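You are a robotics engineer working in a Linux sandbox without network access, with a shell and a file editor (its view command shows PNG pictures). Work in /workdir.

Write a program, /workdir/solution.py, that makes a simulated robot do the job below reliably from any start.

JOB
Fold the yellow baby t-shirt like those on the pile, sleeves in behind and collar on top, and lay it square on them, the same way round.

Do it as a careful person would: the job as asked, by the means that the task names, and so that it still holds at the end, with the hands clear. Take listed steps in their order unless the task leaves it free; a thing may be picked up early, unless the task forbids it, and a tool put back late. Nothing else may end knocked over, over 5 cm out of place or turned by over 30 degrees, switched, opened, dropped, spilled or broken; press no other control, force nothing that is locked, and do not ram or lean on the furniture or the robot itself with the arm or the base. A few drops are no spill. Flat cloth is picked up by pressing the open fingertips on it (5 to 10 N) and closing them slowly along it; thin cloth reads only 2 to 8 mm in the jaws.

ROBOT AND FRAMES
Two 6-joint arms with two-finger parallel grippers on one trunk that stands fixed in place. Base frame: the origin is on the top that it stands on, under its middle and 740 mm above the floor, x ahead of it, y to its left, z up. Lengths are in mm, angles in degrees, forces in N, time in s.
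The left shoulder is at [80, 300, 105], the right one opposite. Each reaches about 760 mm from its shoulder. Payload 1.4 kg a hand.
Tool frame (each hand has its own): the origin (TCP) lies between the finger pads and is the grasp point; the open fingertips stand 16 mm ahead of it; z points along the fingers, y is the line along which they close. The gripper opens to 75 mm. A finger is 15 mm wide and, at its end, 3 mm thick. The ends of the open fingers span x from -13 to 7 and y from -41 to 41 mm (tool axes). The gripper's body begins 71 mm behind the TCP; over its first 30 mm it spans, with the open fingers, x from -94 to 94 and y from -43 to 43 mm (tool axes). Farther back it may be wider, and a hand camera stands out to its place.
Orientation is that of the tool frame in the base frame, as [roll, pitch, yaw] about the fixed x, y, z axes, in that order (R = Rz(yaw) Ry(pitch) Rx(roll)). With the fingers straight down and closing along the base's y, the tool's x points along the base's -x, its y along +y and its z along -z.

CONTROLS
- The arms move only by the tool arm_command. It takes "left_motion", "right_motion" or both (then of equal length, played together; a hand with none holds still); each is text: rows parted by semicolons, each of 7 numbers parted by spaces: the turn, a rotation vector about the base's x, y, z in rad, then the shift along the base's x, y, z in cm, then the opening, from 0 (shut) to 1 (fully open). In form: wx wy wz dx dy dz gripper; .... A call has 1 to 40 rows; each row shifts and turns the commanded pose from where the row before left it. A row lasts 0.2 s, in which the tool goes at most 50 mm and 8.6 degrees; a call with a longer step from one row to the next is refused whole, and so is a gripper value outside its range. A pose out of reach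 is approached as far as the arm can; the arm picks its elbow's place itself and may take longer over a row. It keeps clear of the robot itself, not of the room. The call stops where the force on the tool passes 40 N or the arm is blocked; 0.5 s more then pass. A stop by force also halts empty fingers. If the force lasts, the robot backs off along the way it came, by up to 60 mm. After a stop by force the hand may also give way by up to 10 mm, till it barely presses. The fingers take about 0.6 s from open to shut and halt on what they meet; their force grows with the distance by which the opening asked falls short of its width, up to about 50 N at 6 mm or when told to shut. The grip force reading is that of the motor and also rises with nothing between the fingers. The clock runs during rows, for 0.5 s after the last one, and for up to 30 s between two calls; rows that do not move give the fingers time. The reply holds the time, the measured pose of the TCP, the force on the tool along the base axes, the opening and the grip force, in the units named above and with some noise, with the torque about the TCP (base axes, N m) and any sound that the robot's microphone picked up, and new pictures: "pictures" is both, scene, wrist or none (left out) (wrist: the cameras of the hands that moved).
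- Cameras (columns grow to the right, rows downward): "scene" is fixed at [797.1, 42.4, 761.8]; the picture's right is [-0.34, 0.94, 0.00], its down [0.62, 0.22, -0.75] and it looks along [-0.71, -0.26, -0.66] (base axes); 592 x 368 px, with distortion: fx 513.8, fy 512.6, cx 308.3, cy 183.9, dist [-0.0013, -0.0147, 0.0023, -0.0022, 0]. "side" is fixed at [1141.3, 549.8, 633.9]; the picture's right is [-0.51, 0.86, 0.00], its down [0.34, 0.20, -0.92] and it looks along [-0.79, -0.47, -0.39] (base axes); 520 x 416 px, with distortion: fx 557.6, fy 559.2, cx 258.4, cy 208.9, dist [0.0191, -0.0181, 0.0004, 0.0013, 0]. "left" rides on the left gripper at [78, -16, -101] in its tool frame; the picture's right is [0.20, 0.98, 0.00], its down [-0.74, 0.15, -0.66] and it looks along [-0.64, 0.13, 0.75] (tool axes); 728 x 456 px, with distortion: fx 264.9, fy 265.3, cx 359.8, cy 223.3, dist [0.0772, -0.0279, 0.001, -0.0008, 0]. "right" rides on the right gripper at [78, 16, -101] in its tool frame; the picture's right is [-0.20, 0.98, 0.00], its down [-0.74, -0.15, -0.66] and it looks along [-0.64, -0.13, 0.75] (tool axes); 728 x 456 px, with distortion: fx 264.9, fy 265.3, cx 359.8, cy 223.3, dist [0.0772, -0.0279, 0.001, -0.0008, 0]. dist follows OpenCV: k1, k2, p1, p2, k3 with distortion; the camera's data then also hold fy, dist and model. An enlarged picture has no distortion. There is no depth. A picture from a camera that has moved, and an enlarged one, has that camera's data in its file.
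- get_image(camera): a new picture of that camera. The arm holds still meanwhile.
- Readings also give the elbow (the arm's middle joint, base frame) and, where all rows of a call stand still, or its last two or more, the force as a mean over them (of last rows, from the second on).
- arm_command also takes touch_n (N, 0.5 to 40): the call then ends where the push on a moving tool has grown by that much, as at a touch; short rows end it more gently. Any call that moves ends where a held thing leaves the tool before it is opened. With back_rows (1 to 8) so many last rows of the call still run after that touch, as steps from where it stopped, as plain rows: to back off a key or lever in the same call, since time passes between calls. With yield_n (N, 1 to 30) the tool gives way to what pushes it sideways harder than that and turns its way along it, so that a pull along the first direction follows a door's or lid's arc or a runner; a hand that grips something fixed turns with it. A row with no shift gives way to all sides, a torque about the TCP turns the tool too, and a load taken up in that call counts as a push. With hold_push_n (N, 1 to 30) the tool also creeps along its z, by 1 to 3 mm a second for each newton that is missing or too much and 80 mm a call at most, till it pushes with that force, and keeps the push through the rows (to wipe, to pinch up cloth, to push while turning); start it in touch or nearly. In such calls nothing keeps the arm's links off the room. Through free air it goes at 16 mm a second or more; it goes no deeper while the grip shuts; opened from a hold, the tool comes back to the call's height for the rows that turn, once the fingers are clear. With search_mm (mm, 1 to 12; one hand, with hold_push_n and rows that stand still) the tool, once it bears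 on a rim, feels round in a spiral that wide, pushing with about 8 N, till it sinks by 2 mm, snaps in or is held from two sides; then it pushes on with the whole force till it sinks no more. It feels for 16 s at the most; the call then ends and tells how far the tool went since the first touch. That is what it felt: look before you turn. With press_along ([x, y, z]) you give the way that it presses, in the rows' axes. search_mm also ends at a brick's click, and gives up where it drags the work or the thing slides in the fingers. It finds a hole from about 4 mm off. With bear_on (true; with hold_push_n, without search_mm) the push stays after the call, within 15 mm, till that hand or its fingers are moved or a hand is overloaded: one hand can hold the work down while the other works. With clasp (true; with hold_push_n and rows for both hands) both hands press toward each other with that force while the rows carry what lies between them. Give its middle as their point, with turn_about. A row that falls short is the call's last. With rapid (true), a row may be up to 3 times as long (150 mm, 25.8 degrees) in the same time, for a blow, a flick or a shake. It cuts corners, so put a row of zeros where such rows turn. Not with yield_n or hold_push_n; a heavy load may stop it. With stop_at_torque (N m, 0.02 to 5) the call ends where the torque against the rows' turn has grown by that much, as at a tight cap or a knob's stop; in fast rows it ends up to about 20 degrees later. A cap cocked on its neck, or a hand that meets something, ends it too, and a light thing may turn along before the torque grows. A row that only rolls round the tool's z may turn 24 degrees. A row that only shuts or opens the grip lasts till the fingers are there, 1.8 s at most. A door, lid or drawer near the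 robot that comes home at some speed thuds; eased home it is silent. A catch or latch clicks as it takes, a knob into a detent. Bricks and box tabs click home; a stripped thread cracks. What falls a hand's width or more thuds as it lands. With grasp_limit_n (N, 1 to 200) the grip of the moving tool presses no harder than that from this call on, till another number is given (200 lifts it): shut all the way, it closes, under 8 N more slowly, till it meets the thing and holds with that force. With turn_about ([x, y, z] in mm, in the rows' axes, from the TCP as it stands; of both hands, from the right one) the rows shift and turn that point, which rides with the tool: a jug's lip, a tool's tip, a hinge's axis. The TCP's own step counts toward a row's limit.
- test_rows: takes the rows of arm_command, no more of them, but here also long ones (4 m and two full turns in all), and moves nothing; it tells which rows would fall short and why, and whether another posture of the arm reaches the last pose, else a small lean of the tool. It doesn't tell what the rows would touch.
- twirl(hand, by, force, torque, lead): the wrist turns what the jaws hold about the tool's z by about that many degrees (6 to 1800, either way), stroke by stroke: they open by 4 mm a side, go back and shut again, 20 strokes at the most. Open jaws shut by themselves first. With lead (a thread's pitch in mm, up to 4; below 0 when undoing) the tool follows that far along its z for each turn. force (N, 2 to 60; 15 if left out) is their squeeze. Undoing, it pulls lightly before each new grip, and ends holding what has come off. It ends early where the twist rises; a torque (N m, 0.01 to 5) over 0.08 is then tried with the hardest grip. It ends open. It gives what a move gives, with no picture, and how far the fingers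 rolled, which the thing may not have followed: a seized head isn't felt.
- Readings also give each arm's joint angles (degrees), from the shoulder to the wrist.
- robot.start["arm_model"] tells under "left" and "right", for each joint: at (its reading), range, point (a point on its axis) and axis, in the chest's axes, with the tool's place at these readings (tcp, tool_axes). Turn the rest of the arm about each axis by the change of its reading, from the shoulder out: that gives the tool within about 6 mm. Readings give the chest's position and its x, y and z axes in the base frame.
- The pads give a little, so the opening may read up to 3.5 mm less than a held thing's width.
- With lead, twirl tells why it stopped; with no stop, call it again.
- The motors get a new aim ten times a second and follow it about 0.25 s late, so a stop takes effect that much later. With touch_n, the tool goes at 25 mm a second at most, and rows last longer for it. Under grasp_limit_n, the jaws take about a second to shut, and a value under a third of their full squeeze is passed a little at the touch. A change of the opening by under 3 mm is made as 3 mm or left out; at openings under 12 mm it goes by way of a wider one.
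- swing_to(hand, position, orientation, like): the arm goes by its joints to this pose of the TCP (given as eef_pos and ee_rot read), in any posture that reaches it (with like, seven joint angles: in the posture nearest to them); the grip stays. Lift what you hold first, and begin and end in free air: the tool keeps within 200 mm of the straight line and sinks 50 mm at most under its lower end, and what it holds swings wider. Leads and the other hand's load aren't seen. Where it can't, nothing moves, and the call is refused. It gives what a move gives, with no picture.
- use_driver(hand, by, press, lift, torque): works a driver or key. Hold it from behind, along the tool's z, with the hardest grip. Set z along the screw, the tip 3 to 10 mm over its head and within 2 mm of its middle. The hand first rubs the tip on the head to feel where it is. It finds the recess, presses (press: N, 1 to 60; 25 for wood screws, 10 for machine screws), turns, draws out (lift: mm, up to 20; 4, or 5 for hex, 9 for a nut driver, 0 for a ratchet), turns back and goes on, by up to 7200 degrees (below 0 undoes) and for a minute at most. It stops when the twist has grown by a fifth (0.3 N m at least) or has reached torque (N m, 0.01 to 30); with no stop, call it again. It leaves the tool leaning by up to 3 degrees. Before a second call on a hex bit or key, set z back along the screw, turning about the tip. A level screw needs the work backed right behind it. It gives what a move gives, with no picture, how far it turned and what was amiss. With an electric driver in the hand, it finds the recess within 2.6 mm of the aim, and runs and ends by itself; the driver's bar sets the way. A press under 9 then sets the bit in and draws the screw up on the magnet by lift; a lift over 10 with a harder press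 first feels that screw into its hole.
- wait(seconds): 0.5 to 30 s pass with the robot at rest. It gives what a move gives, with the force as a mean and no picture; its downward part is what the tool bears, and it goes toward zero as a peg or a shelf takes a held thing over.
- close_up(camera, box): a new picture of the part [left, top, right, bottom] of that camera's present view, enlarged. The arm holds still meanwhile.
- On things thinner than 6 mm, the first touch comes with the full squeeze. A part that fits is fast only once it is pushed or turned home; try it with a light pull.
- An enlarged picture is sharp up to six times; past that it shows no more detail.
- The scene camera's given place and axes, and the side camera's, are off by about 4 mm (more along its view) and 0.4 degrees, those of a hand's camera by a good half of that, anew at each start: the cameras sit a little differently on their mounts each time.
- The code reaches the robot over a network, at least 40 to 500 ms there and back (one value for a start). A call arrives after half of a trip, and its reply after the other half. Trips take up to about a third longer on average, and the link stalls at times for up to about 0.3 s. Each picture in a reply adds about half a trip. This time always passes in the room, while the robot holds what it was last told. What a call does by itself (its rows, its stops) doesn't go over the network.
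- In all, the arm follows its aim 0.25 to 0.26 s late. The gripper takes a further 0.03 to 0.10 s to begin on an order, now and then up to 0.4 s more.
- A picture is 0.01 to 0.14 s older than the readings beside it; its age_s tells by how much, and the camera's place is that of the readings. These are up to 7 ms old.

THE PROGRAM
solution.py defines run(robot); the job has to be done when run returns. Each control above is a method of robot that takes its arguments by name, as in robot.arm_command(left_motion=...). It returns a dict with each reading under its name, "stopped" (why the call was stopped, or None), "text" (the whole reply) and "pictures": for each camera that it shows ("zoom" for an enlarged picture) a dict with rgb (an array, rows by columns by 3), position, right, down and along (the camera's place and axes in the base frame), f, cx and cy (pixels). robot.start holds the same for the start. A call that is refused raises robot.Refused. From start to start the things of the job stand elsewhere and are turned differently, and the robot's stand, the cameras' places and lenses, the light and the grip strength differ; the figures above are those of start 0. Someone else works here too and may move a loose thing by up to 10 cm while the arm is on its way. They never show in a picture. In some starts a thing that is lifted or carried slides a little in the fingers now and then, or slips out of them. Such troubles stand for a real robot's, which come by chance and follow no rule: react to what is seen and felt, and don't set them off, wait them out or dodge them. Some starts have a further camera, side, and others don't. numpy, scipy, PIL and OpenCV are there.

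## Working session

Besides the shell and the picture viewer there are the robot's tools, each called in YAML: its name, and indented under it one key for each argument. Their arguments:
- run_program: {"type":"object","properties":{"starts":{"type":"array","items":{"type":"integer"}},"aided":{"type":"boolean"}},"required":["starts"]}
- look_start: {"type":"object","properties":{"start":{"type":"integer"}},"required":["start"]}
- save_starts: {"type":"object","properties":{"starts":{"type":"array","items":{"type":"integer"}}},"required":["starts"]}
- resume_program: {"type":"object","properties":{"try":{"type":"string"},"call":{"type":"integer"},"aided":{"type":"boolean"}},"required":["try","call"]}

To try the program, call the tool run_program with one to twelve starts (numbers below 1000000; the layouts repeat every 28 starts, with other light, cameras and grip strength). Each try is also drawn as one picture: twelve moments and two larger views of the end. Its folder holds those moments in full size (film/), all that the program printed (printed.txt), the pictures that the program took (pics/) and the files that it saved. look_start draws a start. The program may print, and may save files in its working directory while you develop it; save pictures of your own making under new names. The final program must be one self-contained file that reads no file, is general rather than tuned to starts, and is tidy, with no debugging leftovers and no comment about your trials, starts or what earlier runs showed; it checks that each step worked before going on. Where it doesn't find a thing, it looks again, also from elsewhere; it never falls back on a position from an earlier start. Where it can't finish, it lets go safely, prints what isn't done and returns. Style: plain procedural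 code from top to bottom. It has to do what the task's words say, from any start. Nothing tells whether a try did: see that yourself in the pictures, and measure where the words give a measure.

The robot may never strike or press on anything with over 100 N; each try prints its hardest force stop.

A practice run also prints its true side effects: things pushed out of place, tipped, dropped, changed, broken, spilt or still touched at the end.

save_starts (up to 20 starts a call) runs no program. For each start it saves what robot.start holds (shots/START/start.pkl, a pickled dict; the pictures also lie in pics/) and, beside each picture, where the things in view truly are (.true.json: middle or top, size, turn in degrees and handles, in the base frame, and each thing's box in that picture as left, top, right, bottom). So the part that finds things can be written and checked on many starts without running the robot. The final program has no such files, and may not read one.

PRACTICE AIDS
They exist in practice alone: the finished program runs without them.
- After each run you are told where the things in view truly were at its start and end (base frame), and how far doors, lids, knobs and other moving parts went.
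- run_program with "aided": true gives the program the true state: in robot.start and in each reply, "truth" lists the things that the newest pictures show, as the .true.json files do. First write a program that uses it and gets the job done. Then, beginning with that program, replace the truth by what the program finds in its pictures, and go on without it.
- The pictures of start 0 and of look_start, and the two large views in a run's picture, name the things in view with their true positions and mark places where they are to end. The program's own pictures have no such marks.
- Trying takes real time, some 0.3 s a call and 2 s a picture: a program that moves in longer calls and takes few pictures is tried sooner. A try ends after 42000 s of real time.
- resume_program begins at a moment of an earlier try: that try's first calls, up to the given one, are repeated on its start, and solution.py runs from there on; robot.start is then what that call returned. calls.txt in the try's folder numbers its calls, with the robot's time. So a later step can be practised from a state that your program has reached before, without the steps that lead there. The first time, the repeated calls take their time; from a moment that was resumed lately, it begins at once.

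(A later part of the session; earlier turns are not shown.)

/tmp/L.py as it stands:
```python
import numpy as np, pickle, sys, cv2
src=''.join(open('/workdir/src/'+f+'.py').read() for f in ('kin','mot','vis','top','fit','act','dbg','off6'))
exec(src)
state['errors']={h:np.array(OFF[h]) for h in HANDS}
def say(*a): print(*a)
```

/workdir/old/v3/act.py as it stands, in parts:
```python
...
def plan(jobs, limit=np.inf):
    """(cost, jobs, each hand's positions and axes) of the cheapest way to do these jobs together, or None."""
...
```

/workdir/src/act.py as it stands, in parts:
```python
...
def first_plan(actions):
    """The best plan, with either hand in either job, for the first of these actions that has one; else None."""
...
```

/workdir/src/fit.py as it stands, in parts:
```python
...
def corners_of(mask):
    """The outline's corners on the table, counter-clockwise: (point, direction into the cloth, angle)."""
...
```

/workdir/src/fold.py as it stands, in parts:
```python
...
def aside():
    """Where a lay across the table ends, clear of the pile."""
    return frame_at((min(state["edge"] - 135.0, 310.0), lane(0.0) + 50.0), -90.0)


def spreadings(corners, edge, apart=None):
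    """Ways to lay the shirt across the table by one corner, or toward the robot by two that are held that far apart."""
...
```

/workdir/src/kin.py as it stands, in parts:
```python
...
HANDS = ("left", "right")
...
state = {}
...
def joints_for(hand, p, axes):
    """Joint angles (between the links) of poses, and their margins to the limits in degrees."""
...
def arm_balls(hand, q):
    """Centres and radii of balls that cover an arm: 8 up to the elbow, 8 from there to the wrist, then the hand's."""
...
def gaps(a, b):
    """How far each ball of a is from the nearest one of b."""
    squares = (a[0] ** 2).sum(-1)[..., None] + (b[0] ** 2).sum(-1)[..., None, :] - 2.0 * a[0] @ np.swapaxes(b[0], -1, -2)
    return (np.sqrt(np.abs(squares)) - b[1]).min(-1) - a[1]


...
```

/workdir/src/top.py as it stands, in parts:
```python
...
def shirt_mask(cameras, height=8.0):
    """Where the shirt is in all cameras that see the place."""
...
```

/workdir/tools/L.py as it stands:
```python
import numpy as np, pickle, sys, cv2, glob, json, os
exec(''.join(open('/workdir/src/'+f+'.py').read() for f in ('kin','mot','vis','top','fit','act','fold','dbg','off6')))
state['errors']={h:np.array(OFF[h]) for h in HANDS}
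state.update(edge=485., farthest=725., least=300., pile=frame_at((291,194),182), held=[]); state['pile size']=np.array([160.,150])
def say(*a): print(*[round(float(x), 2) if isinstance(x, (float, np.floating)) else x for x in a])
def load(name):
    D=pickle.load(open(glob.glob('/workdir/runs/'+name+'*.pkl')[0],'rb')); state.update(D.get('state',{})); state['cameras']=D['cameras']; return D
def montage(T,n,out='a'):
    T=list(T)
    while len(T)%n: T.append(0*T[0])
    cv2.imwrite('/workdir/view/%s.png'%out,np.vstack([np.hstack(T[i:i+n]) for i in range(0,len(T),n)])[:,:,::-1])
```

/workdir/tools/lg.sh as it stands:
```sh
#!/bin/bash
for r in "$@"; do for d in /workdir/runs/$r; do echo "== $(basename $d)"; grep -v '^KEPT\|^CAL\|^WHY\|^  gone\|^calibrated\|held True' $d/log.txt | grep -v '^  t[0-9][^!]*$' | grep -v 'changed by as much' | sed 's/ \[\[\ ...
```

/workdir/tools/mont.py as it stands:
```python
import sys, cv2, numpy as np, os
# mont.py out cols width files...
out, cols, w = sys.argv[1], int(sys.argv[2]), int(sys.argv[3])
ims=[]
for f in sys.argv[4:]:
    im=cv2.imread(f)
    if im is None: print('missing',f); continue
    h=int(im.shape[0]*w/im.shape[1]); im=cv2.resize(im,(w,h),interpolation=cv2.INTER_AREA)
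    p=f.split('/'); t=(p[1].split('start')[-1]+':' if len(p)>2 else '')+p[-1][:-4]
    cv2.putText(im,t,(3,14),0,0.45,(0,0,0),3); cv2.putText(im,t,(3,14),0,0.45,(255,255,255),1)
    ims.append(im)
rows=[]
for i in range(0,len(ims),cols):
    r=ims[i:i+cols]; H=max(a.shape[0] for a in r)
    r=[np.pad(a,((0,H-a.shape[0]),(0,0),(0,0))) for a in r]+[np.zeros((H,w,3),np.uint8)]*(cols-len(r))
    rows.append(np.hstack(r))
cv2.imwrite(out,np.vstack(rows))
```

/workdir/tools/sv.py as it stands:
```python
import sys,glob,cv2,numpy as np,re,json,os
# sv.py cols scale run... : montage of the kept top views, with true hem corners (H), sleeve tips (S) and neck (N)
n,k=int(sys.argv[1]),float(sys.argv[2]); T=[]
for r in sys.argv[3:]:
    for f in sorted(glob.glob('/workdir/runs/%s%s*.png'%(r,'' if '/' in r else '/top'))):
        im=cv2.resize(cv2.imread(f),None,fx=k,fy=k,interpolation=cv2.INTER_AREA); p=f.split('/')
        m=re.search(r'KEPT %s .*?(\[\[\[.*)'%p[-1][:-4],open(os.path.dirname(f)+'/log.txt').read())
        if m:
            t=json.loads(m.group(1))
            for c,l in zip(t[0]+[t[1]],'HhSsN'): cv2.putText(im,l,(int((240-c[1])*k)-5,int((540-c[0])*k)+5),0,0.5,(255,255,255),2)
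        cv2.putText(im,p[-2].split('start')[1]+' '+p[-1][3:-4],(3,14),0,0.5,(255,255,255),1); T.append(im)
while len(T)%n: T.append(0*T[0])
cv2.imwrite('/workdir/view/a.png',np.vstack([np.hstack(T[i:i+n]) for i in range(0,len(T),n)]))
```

View /workdir/runs/046_start6/film.png

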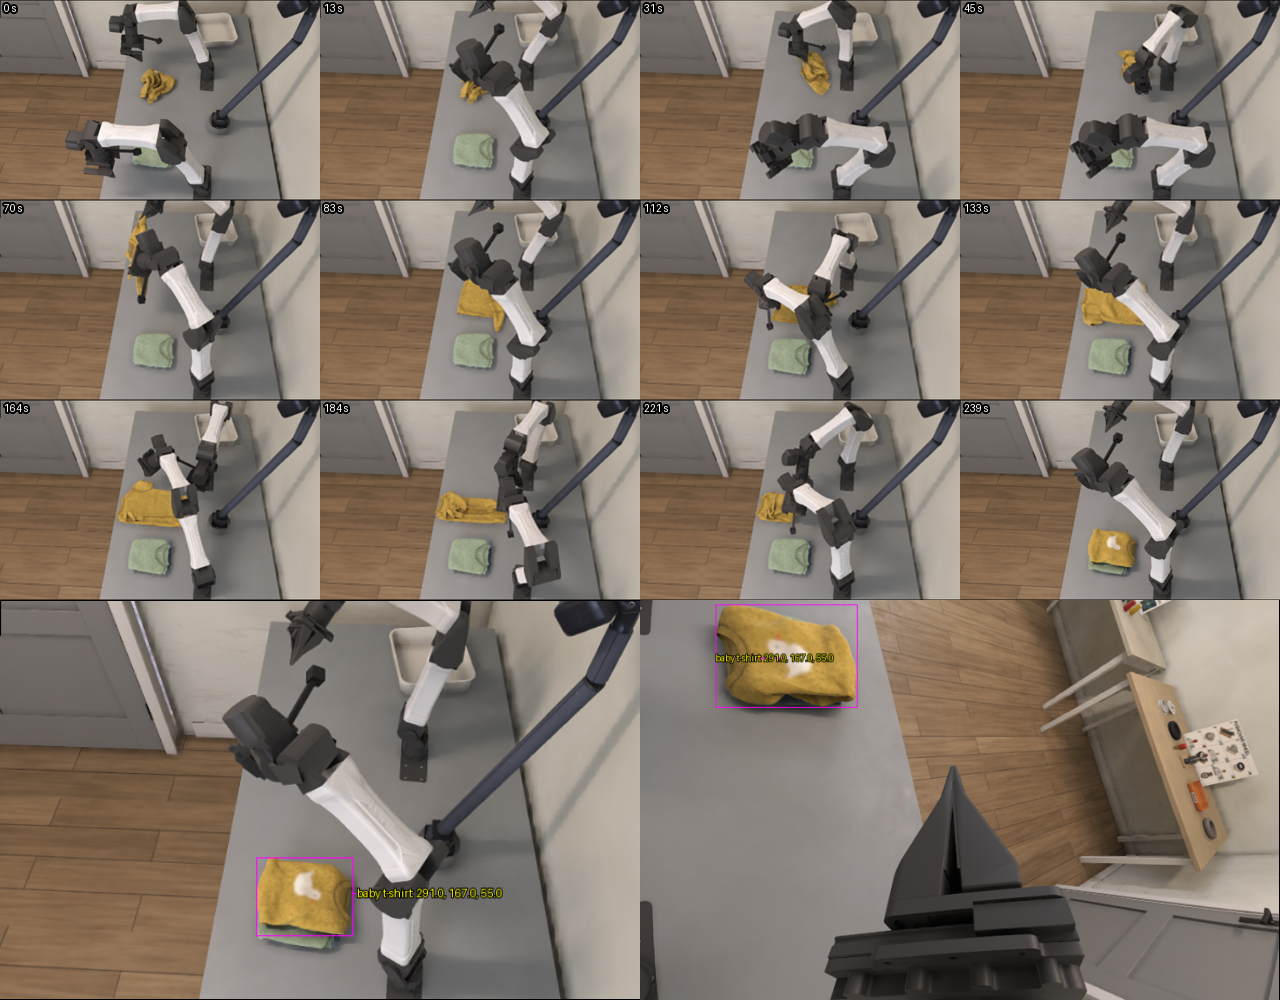

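```bash
cd /workdir && python3 -c "
import json,glob
for s in (0,6,7):
    f=glob.glob('shots/%d/pics/*scene.true.json'%s)[0]
    d=json.load(open(f))
    for t in (d if isinstance(d,list) else d.get('things',d)): print(s,{k:v for k,v in t.items() if k!='box'})
"; cat runs/046_start6/printed.txt | cut -c1-600 | tail; W=130 tools/lg.sh '049_start0' '049_start12' '049_start16'; python3 tools/sv.py 6 0.5 049_start0 049_start12 049_start16
```

```text
0 {'name': 'baby t-shirt', 'centre': [244.0, -260.0, 28.0], 'corners': [[237.0, -159.0, 2.0], [136.0, -314.0, 2.0], [283.0, -335.0, 29.0], [295.0, -165.0, 24.0]], 'top_z': 88.0, 'own_corners': [[265.0, -237.0, 1.0], [231.0, -218.0, 1.0], [189.0, -289.0, 1.0], [299.0, -176.0, 24.0]], 'lies_open': 0.25, 'neck': [310.0, -307.0, 8.0]}
0 {'name': 'folded baby t-shirt', 'centre': [265.0, 149.0, 30.0], 'size': [163.0, 178.0, 20.0], 'yaw': 90.0, 'tilt': 0, 'foot_top_z': [20.0, 40.0]}
0 {'name': 'folded baby t-shirt', 'centre': [269.0, 146.0, 10.0], 'size': [163.0, 178.0, 20.0], 'yaw': 87.0, 'tilt': 0, 'foot_top_z': [-2.0, 22.0]}
6 {'name': 'baby t-shirt', 'centre': [324.0, -192.0, 28.0], 'corners': [[323.0, -92.0, 2.0], [213.0, -240.0, 2.0], [358.0, -270.0, 29.0], [381.0, -101.0, 24.0]], 'top_z': 88.0, 'own_corners': [[347.0, -171.0, 1.0], [314.0, -150.0, 1.0], [268.0, -218.0, 1.0], [384.0, -113.0, 24.0]], 'lies_open': 0.25, 'neck': [387.0, -243.0, 8.0]}
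6 {'name': 'folded baby t-shirt', 'centre': [275.0, 166.0, 30.0], 'size': [163.0, 178.0, 20.0], 'yaw': 95.0, 'tilt': 0, 'foot_top_z': [20.0, 40.0]}
6 {'name': 'folded baby t-shirt', 'centre': [279.0, 164.0, 10.0], 'size': [163.0, 178.0, 20.0], 'yaw': 92.0, 'tilt': 0, 'foot_top_z': [-2.0, 22.0]}
7 {'name': 'baby t-shirt', 'centre': [222.0, -182.0, 28.0], 'corners': [[182.0, -274.0, 2.0], [343.0, -184.0, 2.0], [223.0, -98.0, 29.0], [134.0, -242.0, 24.0]], 'top_z': 88.0, 'own_corners': [[193.0, -193.0, 1.0], [214.0, -225.0, 1.0], [284.0, -182.0, 1.0], [135.0, -231.0, 24.0]], 'lies_open': 0.25, 'neck': [185.0, -110.0, 8.0]}
7 {'name': 'shallow wash basket', 'centre': [421.0, 227.0, 28.0], 'size': [240.0, 210.0, 55.0], 'yaw': -82.0, 'tilt': 0, 'foot_top_z': [0.0, 55.0]}
7 {'name': 'folded baby t-shirt', 'centre': [125.0, -557.0, 30.0], 'size': [163.0, 178.0, 20.0], 'yaw': -89.0, 'tilt': 0, 'foot_top_z': [20.0, 40.0]}
7 {'name': 'folded baby t-shirt', 'centre': [121.0, -555.0, 10.0], 'size': [163.0, 178.0, 20.0], 'yaw': -91.0, 'tilt': 0, 'foot_top_z': [-2.0, 22.0]}
real 1626
== 049_start0
PILE [268. 150.] 179.89 [160. 149.]
EDGE 460.0
SPREAD [(([ 265., -369.]), 74)] 0 True
MISSED right
MISSED right
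MISSED right
SPREAD [(([ 335., -176.]), 52)] 0 True
SPREAD [(([ 318., -362.]), 100)] 0 True
SPREAD [(([ 234., -383.]), 77)] 0 True
SPREAD [(([ 280., -334.]), 110)] 0 True
SPREAD [(([ 174., -238.]), 110)] 0 True
SPREAD [(([ 351., -299.]), 98)] 0 True
SPREAD [(([ 332., -294.]), 108)] 0 True
SPREAD [(([ 346., -296.]), 99)] 0 True
  held False
SPREAD [(([ 366., -281.]), 109)] 0 True
== 049_start12
PILE [229. 135.] -179.51 [157. 150.]
EDGE 423.0
SPREAD [(([ 289., -119.]), 70)] 0 True
SPREAD [(([ 254., -385.]), 132)] 0 True
SPREAD [(([ 367., -378.]), 75)] 0 True
SPREAD [(([ 309., -387.]), 107)] 0 True
MISSED right
MISSED right
MISSED right
SPREAD [(([292.,   3.]), 77)] 0 True
SPREAD [(([ 277., -379.]), 98)] 0 True
SPREAD [(([ 171., -341.]), 97)] 0 True
SPREAD [(([ 268., -293.]), 82)] 0 True
SPREAD [(([ 155., -226.]), 91)] 0 True
SPREAD [(([ 271., -274.]), 96)] 0 True
== 049_start16
PILE [302. 191.] 179.8 [158. 148.]
EDGE 489.0
SPREAD [(([ 151., -163.]), 101)] 0 True
SPREAD [(([ 295., -314.]), 114)] 0 True
SPREAD [(([ 356., -363.]), 74)] 0 True
SPREAD [(([ 334., -316.]), 108)] 0 True
SPREAD [(([ 345., -308.]), 113)] 0 True
MISSED right
MISSED right
MISSED right
SPREAD [(([321.,  28.]), 83)] 0 True
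SPREAD [(([ 379., -319.]), 100)] 0 True
SPREAD [(([ 287., -359.]), 98)] 0 True
SPREAD [(([ 378., -345.]), 69)] 0 True
SPREAD [(([ 233., -285.]), 81)] 0 True
```

View /workdir/view/a.png

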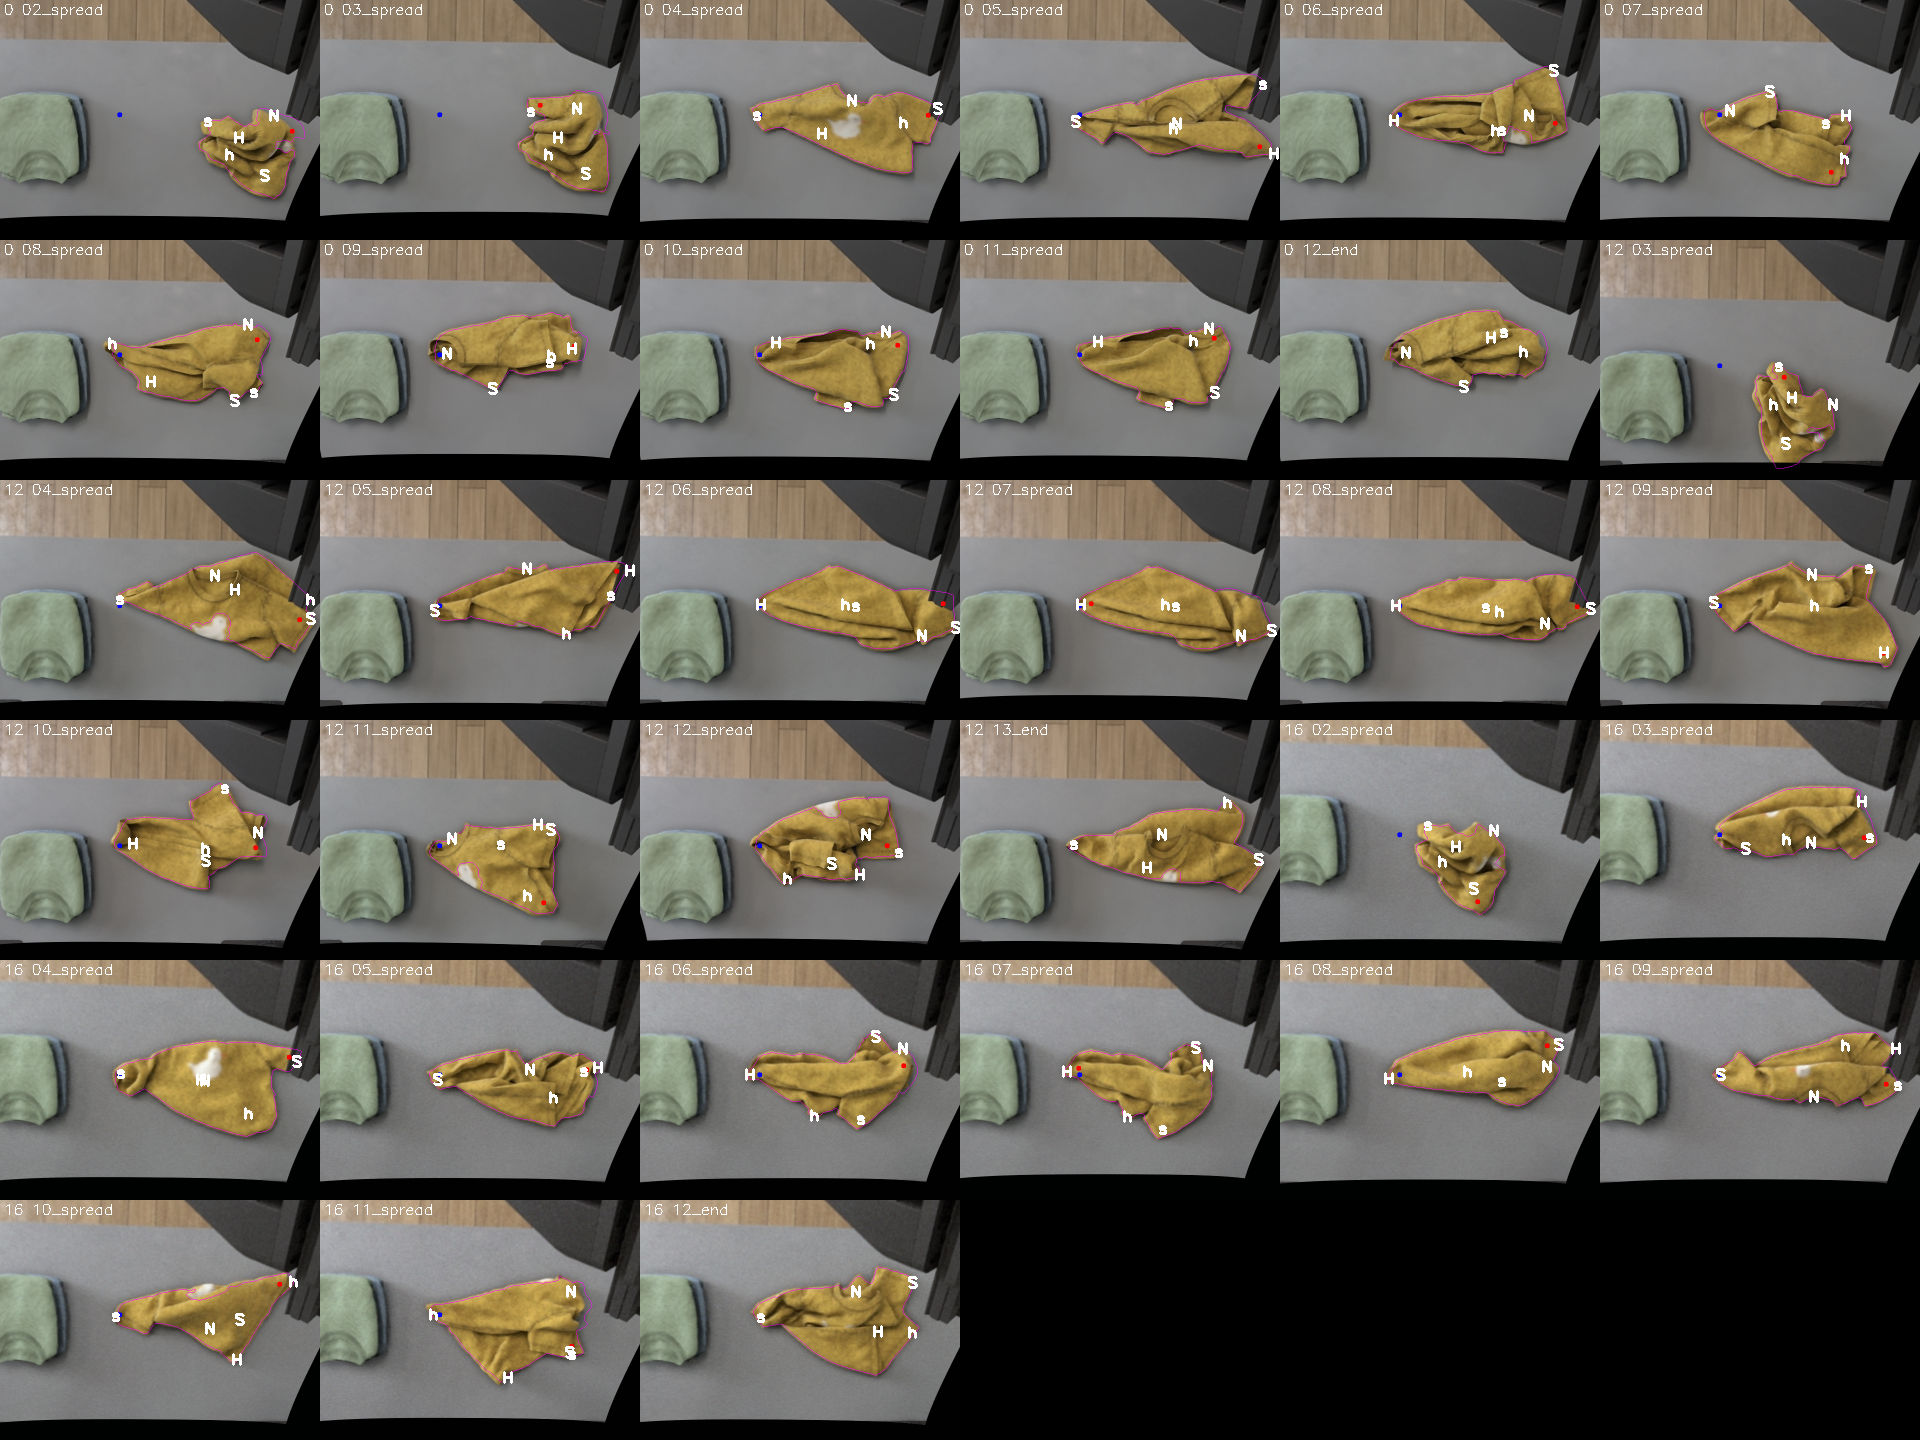

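```bash
cd /workdir
cat > /tmp/p1.py <<'E'
exec(open('/workdir/tools/L.py').read())
import time
for name in ('049_start12/top04','049_start12/top05','049_start0/top04','049_start16/top04'):
    D=load(name); mask=shirt_mask(D['cameras']); print(name,state['least'],state['held'],state['edge'],state['farthest'])
    held=[aside()[0]]
    corners=corners_of(mask)
    c=sorted(corners,key=lambda c:c[0][1]); ch=(c[0],c[-1]); print([(a.round(),round(b)) for a,_,b in ch])
    state['why']=[]
    p=first_plan(spreadings(ch,True)); print(p and p['cost'])
    for w in sorted(state['why'],key=lambda w:w[2])[:2]: print(w)
E
OPENBLAS_NUM_THREADS=1 python3 /tmp/p1.py
```

```text
049_start12/top04 315.0 [array([ 254., -385.])] 423.0 725.0
[(array([ 254., -385.]), 132), (array([306.,   1.]), 58)]
None
(['right', 'left'], (1.0, -1.0), 123, array([ 9.,  9.,  5.,  8., 13.,  9.,  5.,  5.,  5.,  7.,  5.,  7.,  9., 19.,  5.,  5.,  5.,  5.,  5.,  0.]), array([ 3,  7,  7,  7,  7,  3,  3,  3,  3,  3, 16,  3,  3,  3,  7,  7,  7,  7,  7,  7]))
(['right', 'left'], (1.0, 1.0), 151, array([ 6.,  6.,  5.,  7.,  6.,  9., 10.,  5.,  5.,  6.,  5.,  6.,  8., 18.,  5.,  5.,  5.,  5.,  5.,  1.]), array([15, 15,  7, 15, 15, 15,  3,  3,  3,  3,  6,  3,  3, 15,  7,  7,  7,  7,  7,  7]))
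049_start12/top05 295.0 [array([ 367., -378.])] 423.0 725.0
[(array([ 367., -378.]), 75), (array([271.,   8.]), 84)]
None
(['right', 'left'], (1.0, 1.0), 167, array([13., 24., 28., 29., 17., 13.,  6.,  5.,  5.,  8.,  5.,  6.,  5., 10.,  6.,  5.,  5.,  5.,  5.,  0.]), array([13, 13, 19, 13, 13, 13,  3,  3,  3, 15,  6, 15,  3,  3,  7,  7,  7,  7,  7,  7]))
(['right', 'left'], (1.0, -1.0), 172, array([19., 30., 27., 33., 22., 15.,  9.,  5.,  5., 13.,  5., 11.,  5., 11.,  8.,  5.,  5.,  5.,  5.,  0.]), array([13, 13,  9,  9, 13, 13, 13,  3,  3,  3, 16,  3,  3,  3,  7,  7,  7,  7,  7,  7]))
049_start0/top04 295.0 [array([ 318., -362.])] 460.0 725.0
[(array([ 318., -362.]), 100), (array([321.,  15.]), 82)]
None
(['right', 'left'], (1.0, -1.0), 377, array([21., 27., 23., 14., 24., 17., 10.,  5.,  5.,  6.,  5.,  9., 11., 20.,  5.,  5.,  5.,  5.,  3., -4.]), array([ 3,  7,  7,  7,  7, 13, 13,  3,  3, 16, 16,  3,  3,  3,  7,  7,  7,  7,  7,  7]))
(['right', 'left'], (-1.0, -1.0), 378, array([13., 18., 18., 17., 14., 11.,  8.,  5.,  5., 10.,  5.,  9., 12., 19.,  5.,  5.,  5.,  5.,  5., -4.]), array([13,  5,  5,  5,  5,  5,  3,  3,  3,  3, 16,  3,  3,  3,  7,  7,  7,  7,  7,  7]))
049_start16/top04 295.0 [array([ 356., -363.])] 489.0 725.0
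[(array([ 356., -363.]), 74), (array([281.,   3.]), 99)]
None
(['right', 'left'], (1.0, 1.0), 195, array([16., 28., 28., 27., 20., 15.,  9.,  5.,  5.,  6.,  5.,  6.,  9., 19.,  9.,  5.,  5.,  5.,  4., -2.]), array([13, 13, 19,  7, 13, 13, 13,  3,  3, 13,  6,  3,  3,  3,  7,  7,  3,  7,  7,  7]))
(['right', 'left'], (1.0, -1.0), 197, array([17., 25., 25., 25., 21., 15., 10.,  5.,  5.,  6.,  5.,  6.,  9., 19.,  9.,  5.,  5.,  5.,  4., -2.]), array([13, 15, 15, 15, 13, 13, 13,  3,  3,  3, 16,  3,  3,  3,  7,  7,  3,  7,  7,  7]))
```

```bash
cd /workdir && for s in 2 21; do grep -v WHY runs/049_start$s/log.txt | grep -n -B3 -A3 '!!' | grep -v 'changed by as much' | head -14 | cut -c1-420; cat runs/049_start$s/printed.txt | cut -c1-300; done; python3 tools/sv.py 6 0.5 049_start2 049_start21 049_start4 049_start7
```

```text
40-  t81.7 real294 n6 r [ 322 -293  289] lag[-2 -3 -3] F[1 1 2] w1.2/54 | l [320 111 281] lag[0 3 2] F[ 0 -3  1] w2.7/55  
41-  span 404
42-  t86.4 real334 n18 r [ 196 -319   22] lag[-5  2 -1] F[ 1  1 -1] w1.0/55 | l [188  72  14] lag[2 2 2] F[ 2 -4  0] w2.6/54  
43:  t89.1 real348 n18 r [ 179 -315   35] lag[0 0 0] F[2 0 1] w55.6/0 | l [179  73  25] lag[0 0 0] F[ 0  2 -1] w55.8/0  !! right hand out of reach, approached as far as the arm can: row 9 (row 9: the arm would meet the robot's body; short by 1.0 mm and 3.0 degrees)
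44-  t90.6 real350 n3 r [ 186 -317   65] lag[-6  2  3] F[ 1  0 -2] w43.6/0 | l [179  69  58] lag[0 4 1] F[0 0 0] w43.8/0  
45-  held False
46-  t95.5 real356 n20 l [346  17 438] lag[ 0 -1 -1] F[-2  0 -5] w0.0/41 | r [ 356 -169  387] lag[-2  3  1] F[-2  0 -3] w0.0/40  
--
60-  flat? [309.  21.] -89 widths [248. 252. 253. 254.] short [-7. -9. -7. -4. -5.] sleeves [174. 170.]
61-HEM [306.  20.] -88  direct
62-KEPT top05_lay_by_hem t 121.5 area 87720 cost 42 [[[186, 24, 2], [429, 31, 13], [445, -204, 1], [180, -225, 1]], [319, -307, 2], 28]
63:  t127.0 real485 n16 l [423  30  86] lag[0 0 0] F[-4  2 -3] w44.5/0 | r [213  12  84] lag[0 0 0] F[-1  0  1] w44.1/0  !! left hand out of reach, approached as far as the arm can: row 14 (row 14: the arm would meet the other arm; short by 13.0 mm and 2.0 degrees) right hand out of reach, approached as far as the arm can: row 14 (row 14: the arm would meet the other arm; short by 9.0 mm and 1.0 degrees)
64:  t128.9 real487 n1 l [424  31  88] lag[0 0 0] F[-4  4 -2] w37.4/0  !! left hand out of reach, approached as far as the arm can: row 1 (row 1: the arm would meet the other arm; short by 41.0 mm and 0.0 degrees)
65:  t130.6 real489 n1 r [215  12  83] lag[0 0 0] F[-1 -3  0] w37.1/0  !! right hand out of reach, approached as far as the arm can: row 1 (row 1: the arm would meet the other arm; short by 44.0 mm and 1.0 degrees)
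the arms do not get to where they are sent
real 508
81-  flat? [313.  20.] -88 widths [250. 254. 253. 253.] short [ -7. -10.  -9.  -7. -12.] sleeves [162. 156.]
82-HEM [310.  20.] -88  direct
83-KEPT top06_lay_by_hem t 153.4 area 85882 cost 36 [[[187, 20, 3], [433, 27, 12], [449, -223, 1], [192, -224, 1]], [325, -310, 2], 29]
84:  t159.7 real597 n15 l [427  29  76] lag[0 0 0] F[ 5 -3  2] w44.4/0 | r [218   9  81] lag[0 0 0] F[2 3 0] w44.0/0  !! the right forearm leant on something, up to 17 N
85:  t161.9 real600 n1 l [462  28  99] lag[0 0 0] F[-5  4 -3] w37.4/0  !! left hand out of reach, approached as far as the arm can: row 1 (row 1: joint 4 at its end (1 is at the shoulder); short by 14.0 mm and 0.0 degrees)
86:  t163.6 real602 n1 r [230  13  93] lag[0 0 0] F[-1 -3 -2] w37.4/0  !! right hand out of reach, approached as far as the arm can: row 1 (row 1: the arm would meet the other arm; short by 29.0 mm and 0.0 degrees)
87:  t165.2 real606 n3 l [462  28  97] lag[0 0 0] F[1 0 0] w44.4/0 | r [208  14  77] lag[0 0 0] F[0 1 1] w44.0/0  !! left hand out of reach, approached as far as the arm can: row 1 (row 1: the arm would meet the other arm; short by 44.0 mm and 6.0 degrees)
88:  t167.4 real608 n1 l [465  28  99] lag[0 0 0] F[-5  3 -3] w37.4/0  !! left hand out of reach, approached as far as the arm can: row 1 (row 1: joint 4 at its end (1 is at the shoulder); short by 39.0 mm and 0.0 degrees)
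89:  t169.1 real610 n1 r [223  18  91] lag[0 0 0] F[-3 -2 -1] w37.4/0  !! right hand out of reach, approached as far as the arm can: row 1 (row 1: the arm would meet the other arm; short by 25.0 mm and 0.0 degrees)
90:  t170.9 real614 n3 l [460  30  94] lag[0 0 0] F[ 2 -2  0] w44.4/0 | r [211  15  77] lag[0 0 0] F[1 3 2] w44.0/0  !! left hand out of reach, approached as far as the arm can: row 1 (row 1: the arm would meet the other arm; short by 47.0 mm and 6.0 degrees)
91:  t172.5 real616 n1 l [463  30  99] lag[0 0 0] F[-4  2 -3] w37.4/0  !! left hand out of reach, approached as far as the arm can: row 1 (row 1: joint 4 at its end (1 is at the shoulder); short by 39.0 mm and 0.0 degrees)
92:  t174.2 real617 n1 r [229  18  94] lag[0 0 0] F[-2 -3  0] w37.4/0  !! right hand out of reach, approached as far as the arm can: row 1 (row 1: the arm would meet the other arm; short by 22.0 mm and 0.0 degrees)
93-  t178.4 real624 n15 l [345  20 433] lag[ 17 -11   2] F[-2  1 -4] w0.0/43 | r [ 349 -161  386] lag[1 2 3] F[0 0 1] w0.0/43  
94-KEPT top07_end t 178.4 area 85746 cost None [[[187, 20, 3], [433, 27, 12], [449, -223, 1], [192, -224, 1]], [325, -310, 2], 29]
the arms do not get to where they are sent
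real 623
```

View /workdir/view/a.png

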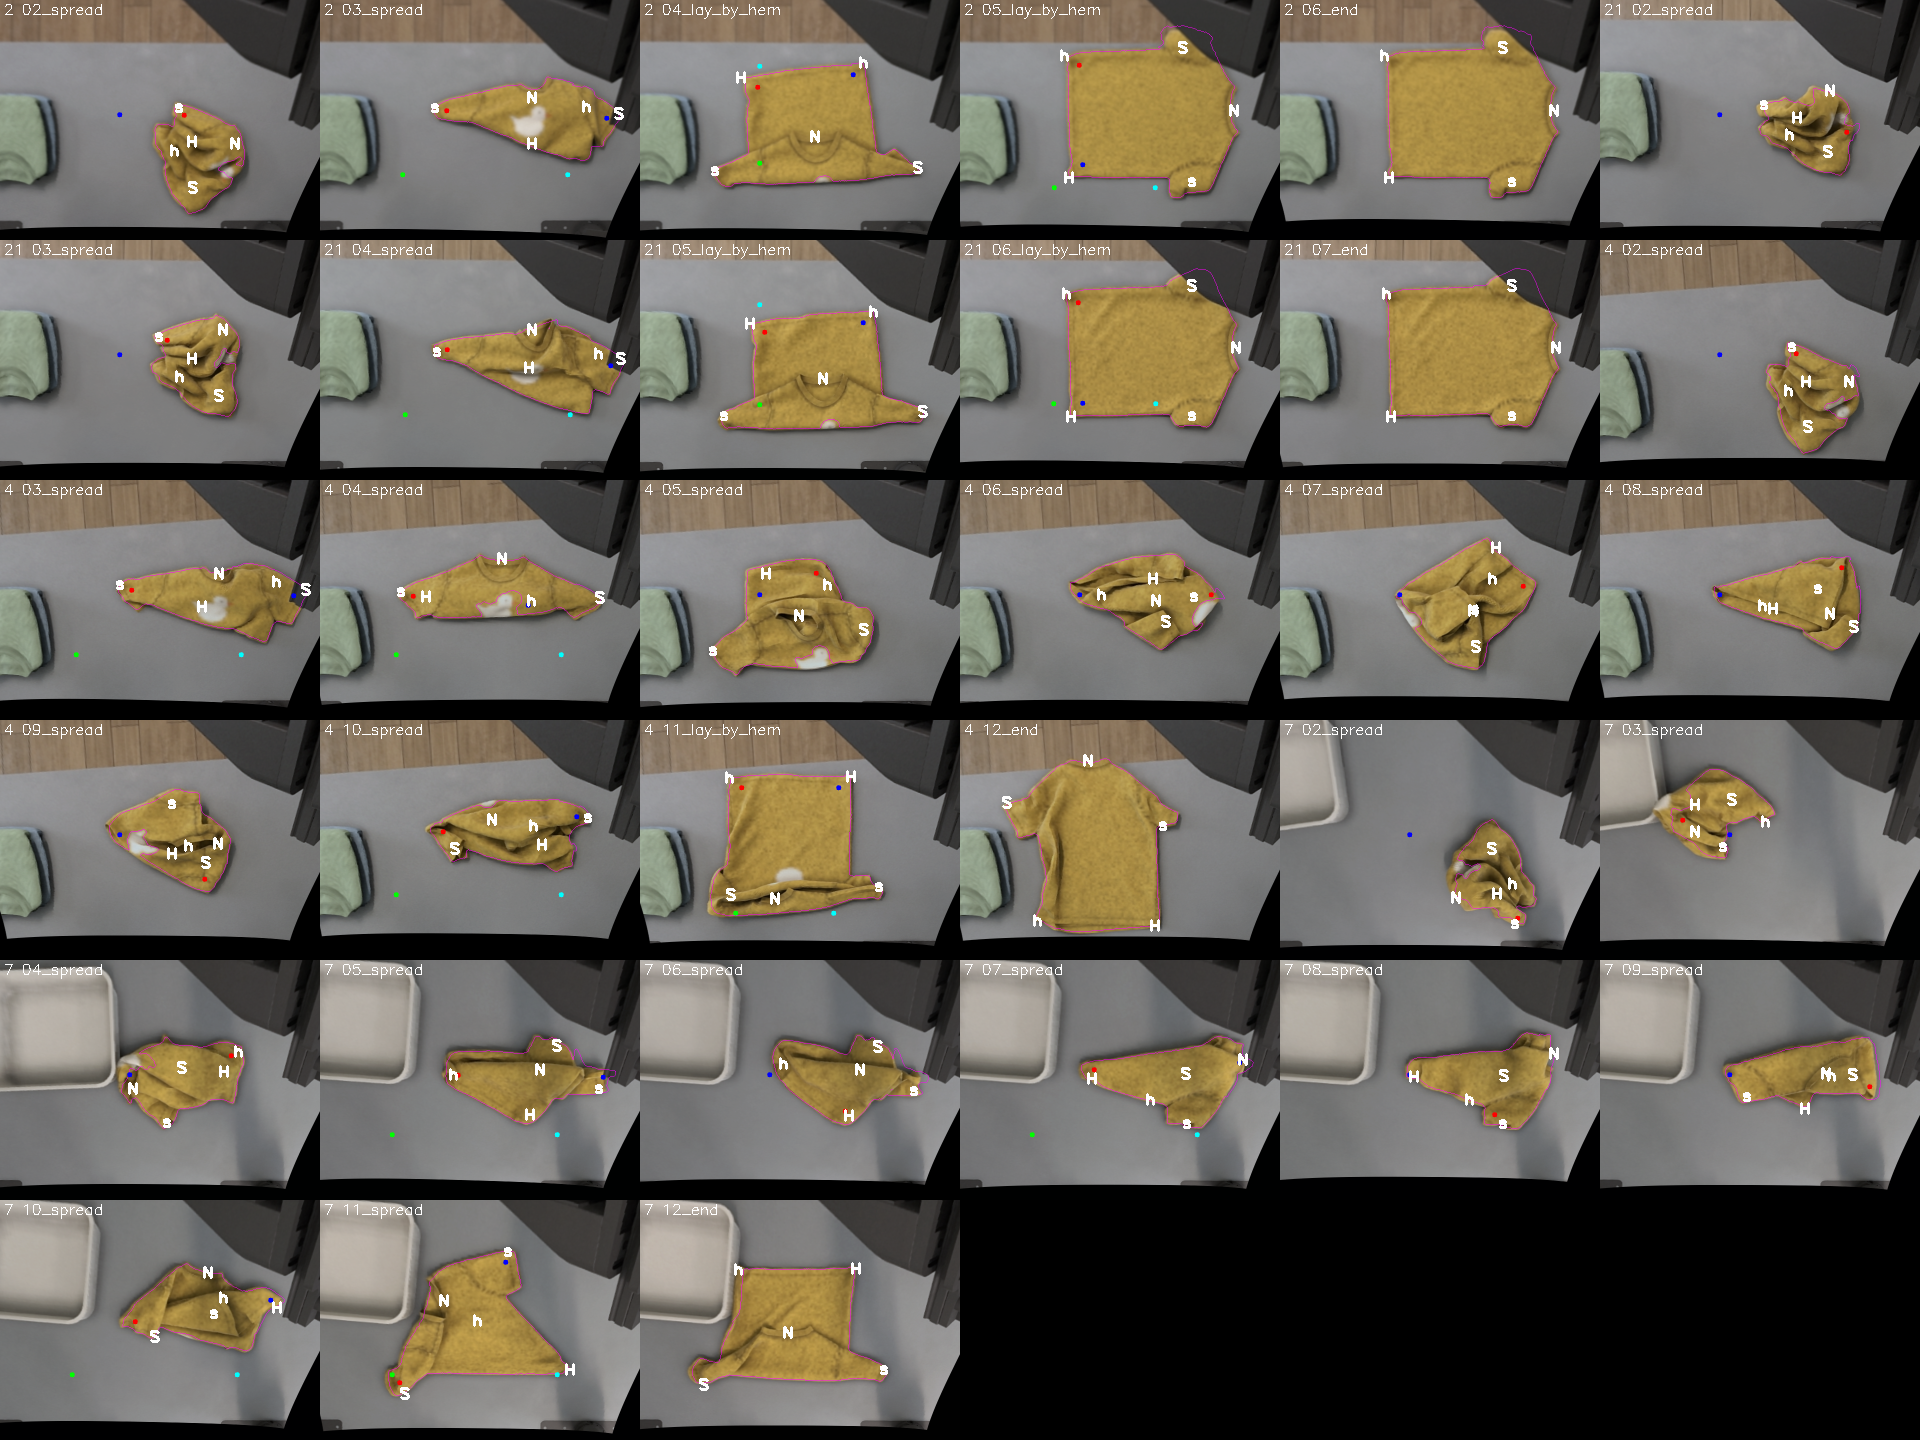

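```bash
cd /workdir && grep -v WHY runs/049_start7/log.txt | sed -n '/^EDGE/,$p' | head -26 | cut -c1-210; ls runs/049_start7/film runs/049_start21/film runs/049_start2/film; cat > /tmp/p2.py <<'E'
exec(open('/workdir/tools/L.py').read())
for name in ('049_start2/top05','049_start21/top06','049_start9/top05'):
    D=load(name); plan=D['plan']
    for i in (0,1,2):
        q={h:joints_for(h,r[0][i],r[1][i])[0] for h,r in plan['routes'].items()}
        B=[arm_balls(h,q[h]) for h in HANDS]; g=gaps(*B); g2=gaps(*B[::-1])
        print(name,i,q['left'],q['right'],g.min().round(),g.argmin(),g2.argmin())
    print({h:state['errors'][h][:9].round(1).tolist() for h in HANDS})
E
OPENBLAS_NUM_THREADS=1 python3 /tmp/p2.py
```

```text
EDGE 575.0
  t34.3 real57 n3 l [344  16 432] lag[-1  0  3] F[ 0  0 -2] w0.0/36 | r [ 360 -158  388] lag[-1  1  1] F[ 0 -1  0] w0.0/42  
SPREAD [(array([ 133., -246.]), 55)] 0 False
KEPT top02_spread t 34.3 area 20096 cost 25 [[[193, -193, 1], [214, -225, 1], [284, -182, 1], [135, -231, 24]], [185, -110, 8], 88]
  t38.2 real64 n9 l [ 141 -237  103] lag[ 2  1 -5] F[-3  4 -1] w44.5/0 | r [ 327 -388  280] lag[ 1 -2 -1] F[1 0 2] w43.6/0  
  gone right 0 0
  gone left 217 4192
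  t39.4 real68 n2 l [ 141 -234   49] lag[ 1 -2 -1] F[ 0 -1  1] w44.5/0  
  t40.4 real78 n2 l [ 143 -236   10] lag[ 1 -2 -5] F[0 1 3] w44.5/0  
  t43.3 real139 n9 l [ 141 -244    6] lag[ 1  7 -5] F[ 1 -1 10] w8.2/39 PUSH 
  t49.9 real296 n30 l [309 -16   2] lag[ 1 -4 12] F[ 1 -1  0] w7.0/33  
  t51.5 real314 n5 l [317  -1  81] lag[-7  6 10] F[ 0  0 -2] w56.3/0  
  held True
  t53.8 real324 n8 l [343  15 426] lag[ 0  2 10] F[-2  1 -4] w0.0/41 | r [ 360 -160  391] lag[-1  2 -2] F[-1  0 -2] w0.0/41  
SPREAD [(array([350.,  97.]), 96)] 0 True
KEPT top03_spread t 53.8 area 19640 cost 25 [[[371, 51, 15], [337, -91, 2], [381, -22, 7], [290, -7, 1]], [317, 52, 18], 82]
  t57.0 real329 n10 l [318 398 277] lag[-2  1  3] F[0 0 0] w43.6/0 | r [343  97 102] lag[ 1 -1 -4] F[-3 -4 -3] w44.2/0  
  gone right 0 10530
  gone left 0 0
  t58.2 real333 n2 r [347 102  46] lag[-3 -6  0] F[-3 -5 -2] w44.2/0  
  t59.2 real342 n2 r [340  86   7] lag[ 1  5 -2] F[3 3 7] w44.2/0  
  t61.6 real380 n9 r [339  80   5] lag[ -3 -10  -5] F[2 4 9] w15.8/47 PUSH 
  t70.3 real487 n40 r [314  -2  19] lag[ -4 -17  -2] F[-2 -4  5] w14.0/37  
  t71.9 real500 n5 r [316  10  89] lag[-6 -4  1] F[-1 -1  0] w56.3/0  
  held True
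  t74.7 real505 n11 l [344  17 437] lag[-1  0 -1] F[-3  1 -4] w0.0/41 | r [ 358 -159  386] lag[1 1 3] F[ 1 -1  2] w0.0/37  
runs/049_start2/film:
00_0s.png
01_14s.png
02_27s.png
03_36s.png
04_48s.png
05_70s.png
06_76s.png
07_89s.png
08_101s.png
09_115s.png
10_134s.png
11_146s.png

runs/049_start21/film:
00_0s.png
01_15s.png
02_29s.png
03_43s.png
04_56s.png
05_70s.png
06_82s.png
07_101s.png
08_114s.png
09_147s.png
10_169s.png
11_179s.png

runs/049_start7/film:
00_0s.png
01_19s.png
02_29s.png
03_50s.png
04_78s.png
05_101s.png
06_124s.png
07_140s.png
08_166s.png
09_198s.png
10_224s.png
11_258s.png
049_start2/top05 0 [-36.  47.  32.  93.  -4.  -7.] [ 72.  12.  84.  76. -25.  74.] 25.0 9 15
049_start2/top05 1 [-37.  49.  39.  85.  -2.  -7.] [ 71.  17.  89.  69. -23.  75.] 25.0 7 15
049_start2/top05 2 [-37.  50.  44.  81.  -1.  -7.] [ 71.  19.  92.  65. -23.  75.] 32.0 7 15
{'left': [0.8, 0.7, 0.4, -1.5, -2.4, -1.8, -3.5, 3.9, -0.1], 'right': [-0.6, 1.1, 0.5, -0.5, 2.1, 1.9, 1.0, -4.5, -2.2]}
049_start21/top06 0 [-36.  45.  34.  95.  -2. -17.] [ 69.  11.  86.  74. -21.  64.] 25.0 9 15
049_start21/top06 1 [-36.  45.  47.  84.  -1. -17.] [ 69.  15.  91.  66. -20.  65.] 32.0 9 15
049_start21/top06 2 [-36.  45.  51.  79.  -1. -17.] [ 69.  17.  95.  61. -20.  65.] 33.0 24 20
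{'left': [-0.4, 0.3, 0.9, 2.1, 3.0, -0.8, 13.4, -3.5, -3.2], 'right': [0.8, -0.2, 0.7, -1.3, -2.2, -2.3, -2.6, 3.3, -2.1]}
049_start9/top05 0 [-36.  47.  32.  91.  -4.  -7.] [ 70.  12.  86.  73. -26.  74.] 25.0 9 15
049_start9/top05 1 [-37.  47.  43.  82.  -1.  -7.] [ 69.  18.  89.  68. -25.  76.] 25.0 7 15
049_start9/top05 2 [-37.  48.  47.  77.  -1.  -7.] [ 69.  21.  92.  64. -25.  76.] 32.0 24 20
{'left': [0.0, 0.3, 0.2, -1.8, -0.0, -0.5, -5.9, 1.4, -0.2], 'right': [0.0, 0.9, 1.0, -4.6, -0.4, 0.4, -14.2, -0.3, 3.4]}
```

```bash
cd /workdir && python3 tools/mont.py view/a.png 2 900 runs/049_start21/film/10_169s.png runs/049_start2/film/10_134s.png start0/pics/000_side.png runs/049_start9/film/06_101s.png; python3 -c "
import pickle
s=pickle.load(open('shots/0/start.pkl','rb')); print(s.keys()); print(s['arm_model']['left'])"
```

```text
dict_keys(['stopped', 'text', 'time_s', 'left_eef_pos', 'left_ee_rot', 'left_wrist_force', 'left_torque', 'left_width', 'left_grip_force', 'left_joint angles', 'left_elbow', 'right_eef_pos', 'right_ee_rot', 'right_wrist_force', 'right_torque', 'right_width', 'right_grip_force', 'right_joint angles', 'right_elbow', 'chest position', 'chest axes', 'pictures', 'arm_model'])
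{'at': [0.27, 24.69, 0.0, 74.54, 80.29, 89.53, 0.82], 'range': [[-148.0, 173.0], [-88.0, 118.0], [0.0, 0.0], [2.0, 175.0], [-88.0, 88.0], [2.0, 178.0], [-118.0, 118.0]], 'point': [[60.0, 300.0, -40.9], [80.0, 299.9, 0.0], [80.0, 299.9, 0.0], [190.3, 299.4, 239.9], [441.7, 298.2, 259.8], [481.8, 298.0, 186.2], [442.6, 297.9, 150.5]], 'axis': [[0.0, 0.0, -1.0], [0.0047, 1.0, 0.0], [0.0, 0.0, 0.0], [0.0047, 1.0, 0.0], [0.0047, 1.0, 0.0], [1.0, -0.0047, 0.0084], [-0.0084, 0.0083, 0.9999]], 'slides': [False, False, False, False, False, False, False], 'tcp': [399.7, 296.4, 19.2], 'tool_axes': [[-0.9999, -0.0096, -0.0083], [-0.0095, 0.9999, -0.0084], [0.0084, -0.0083, -0.9999]]}
```

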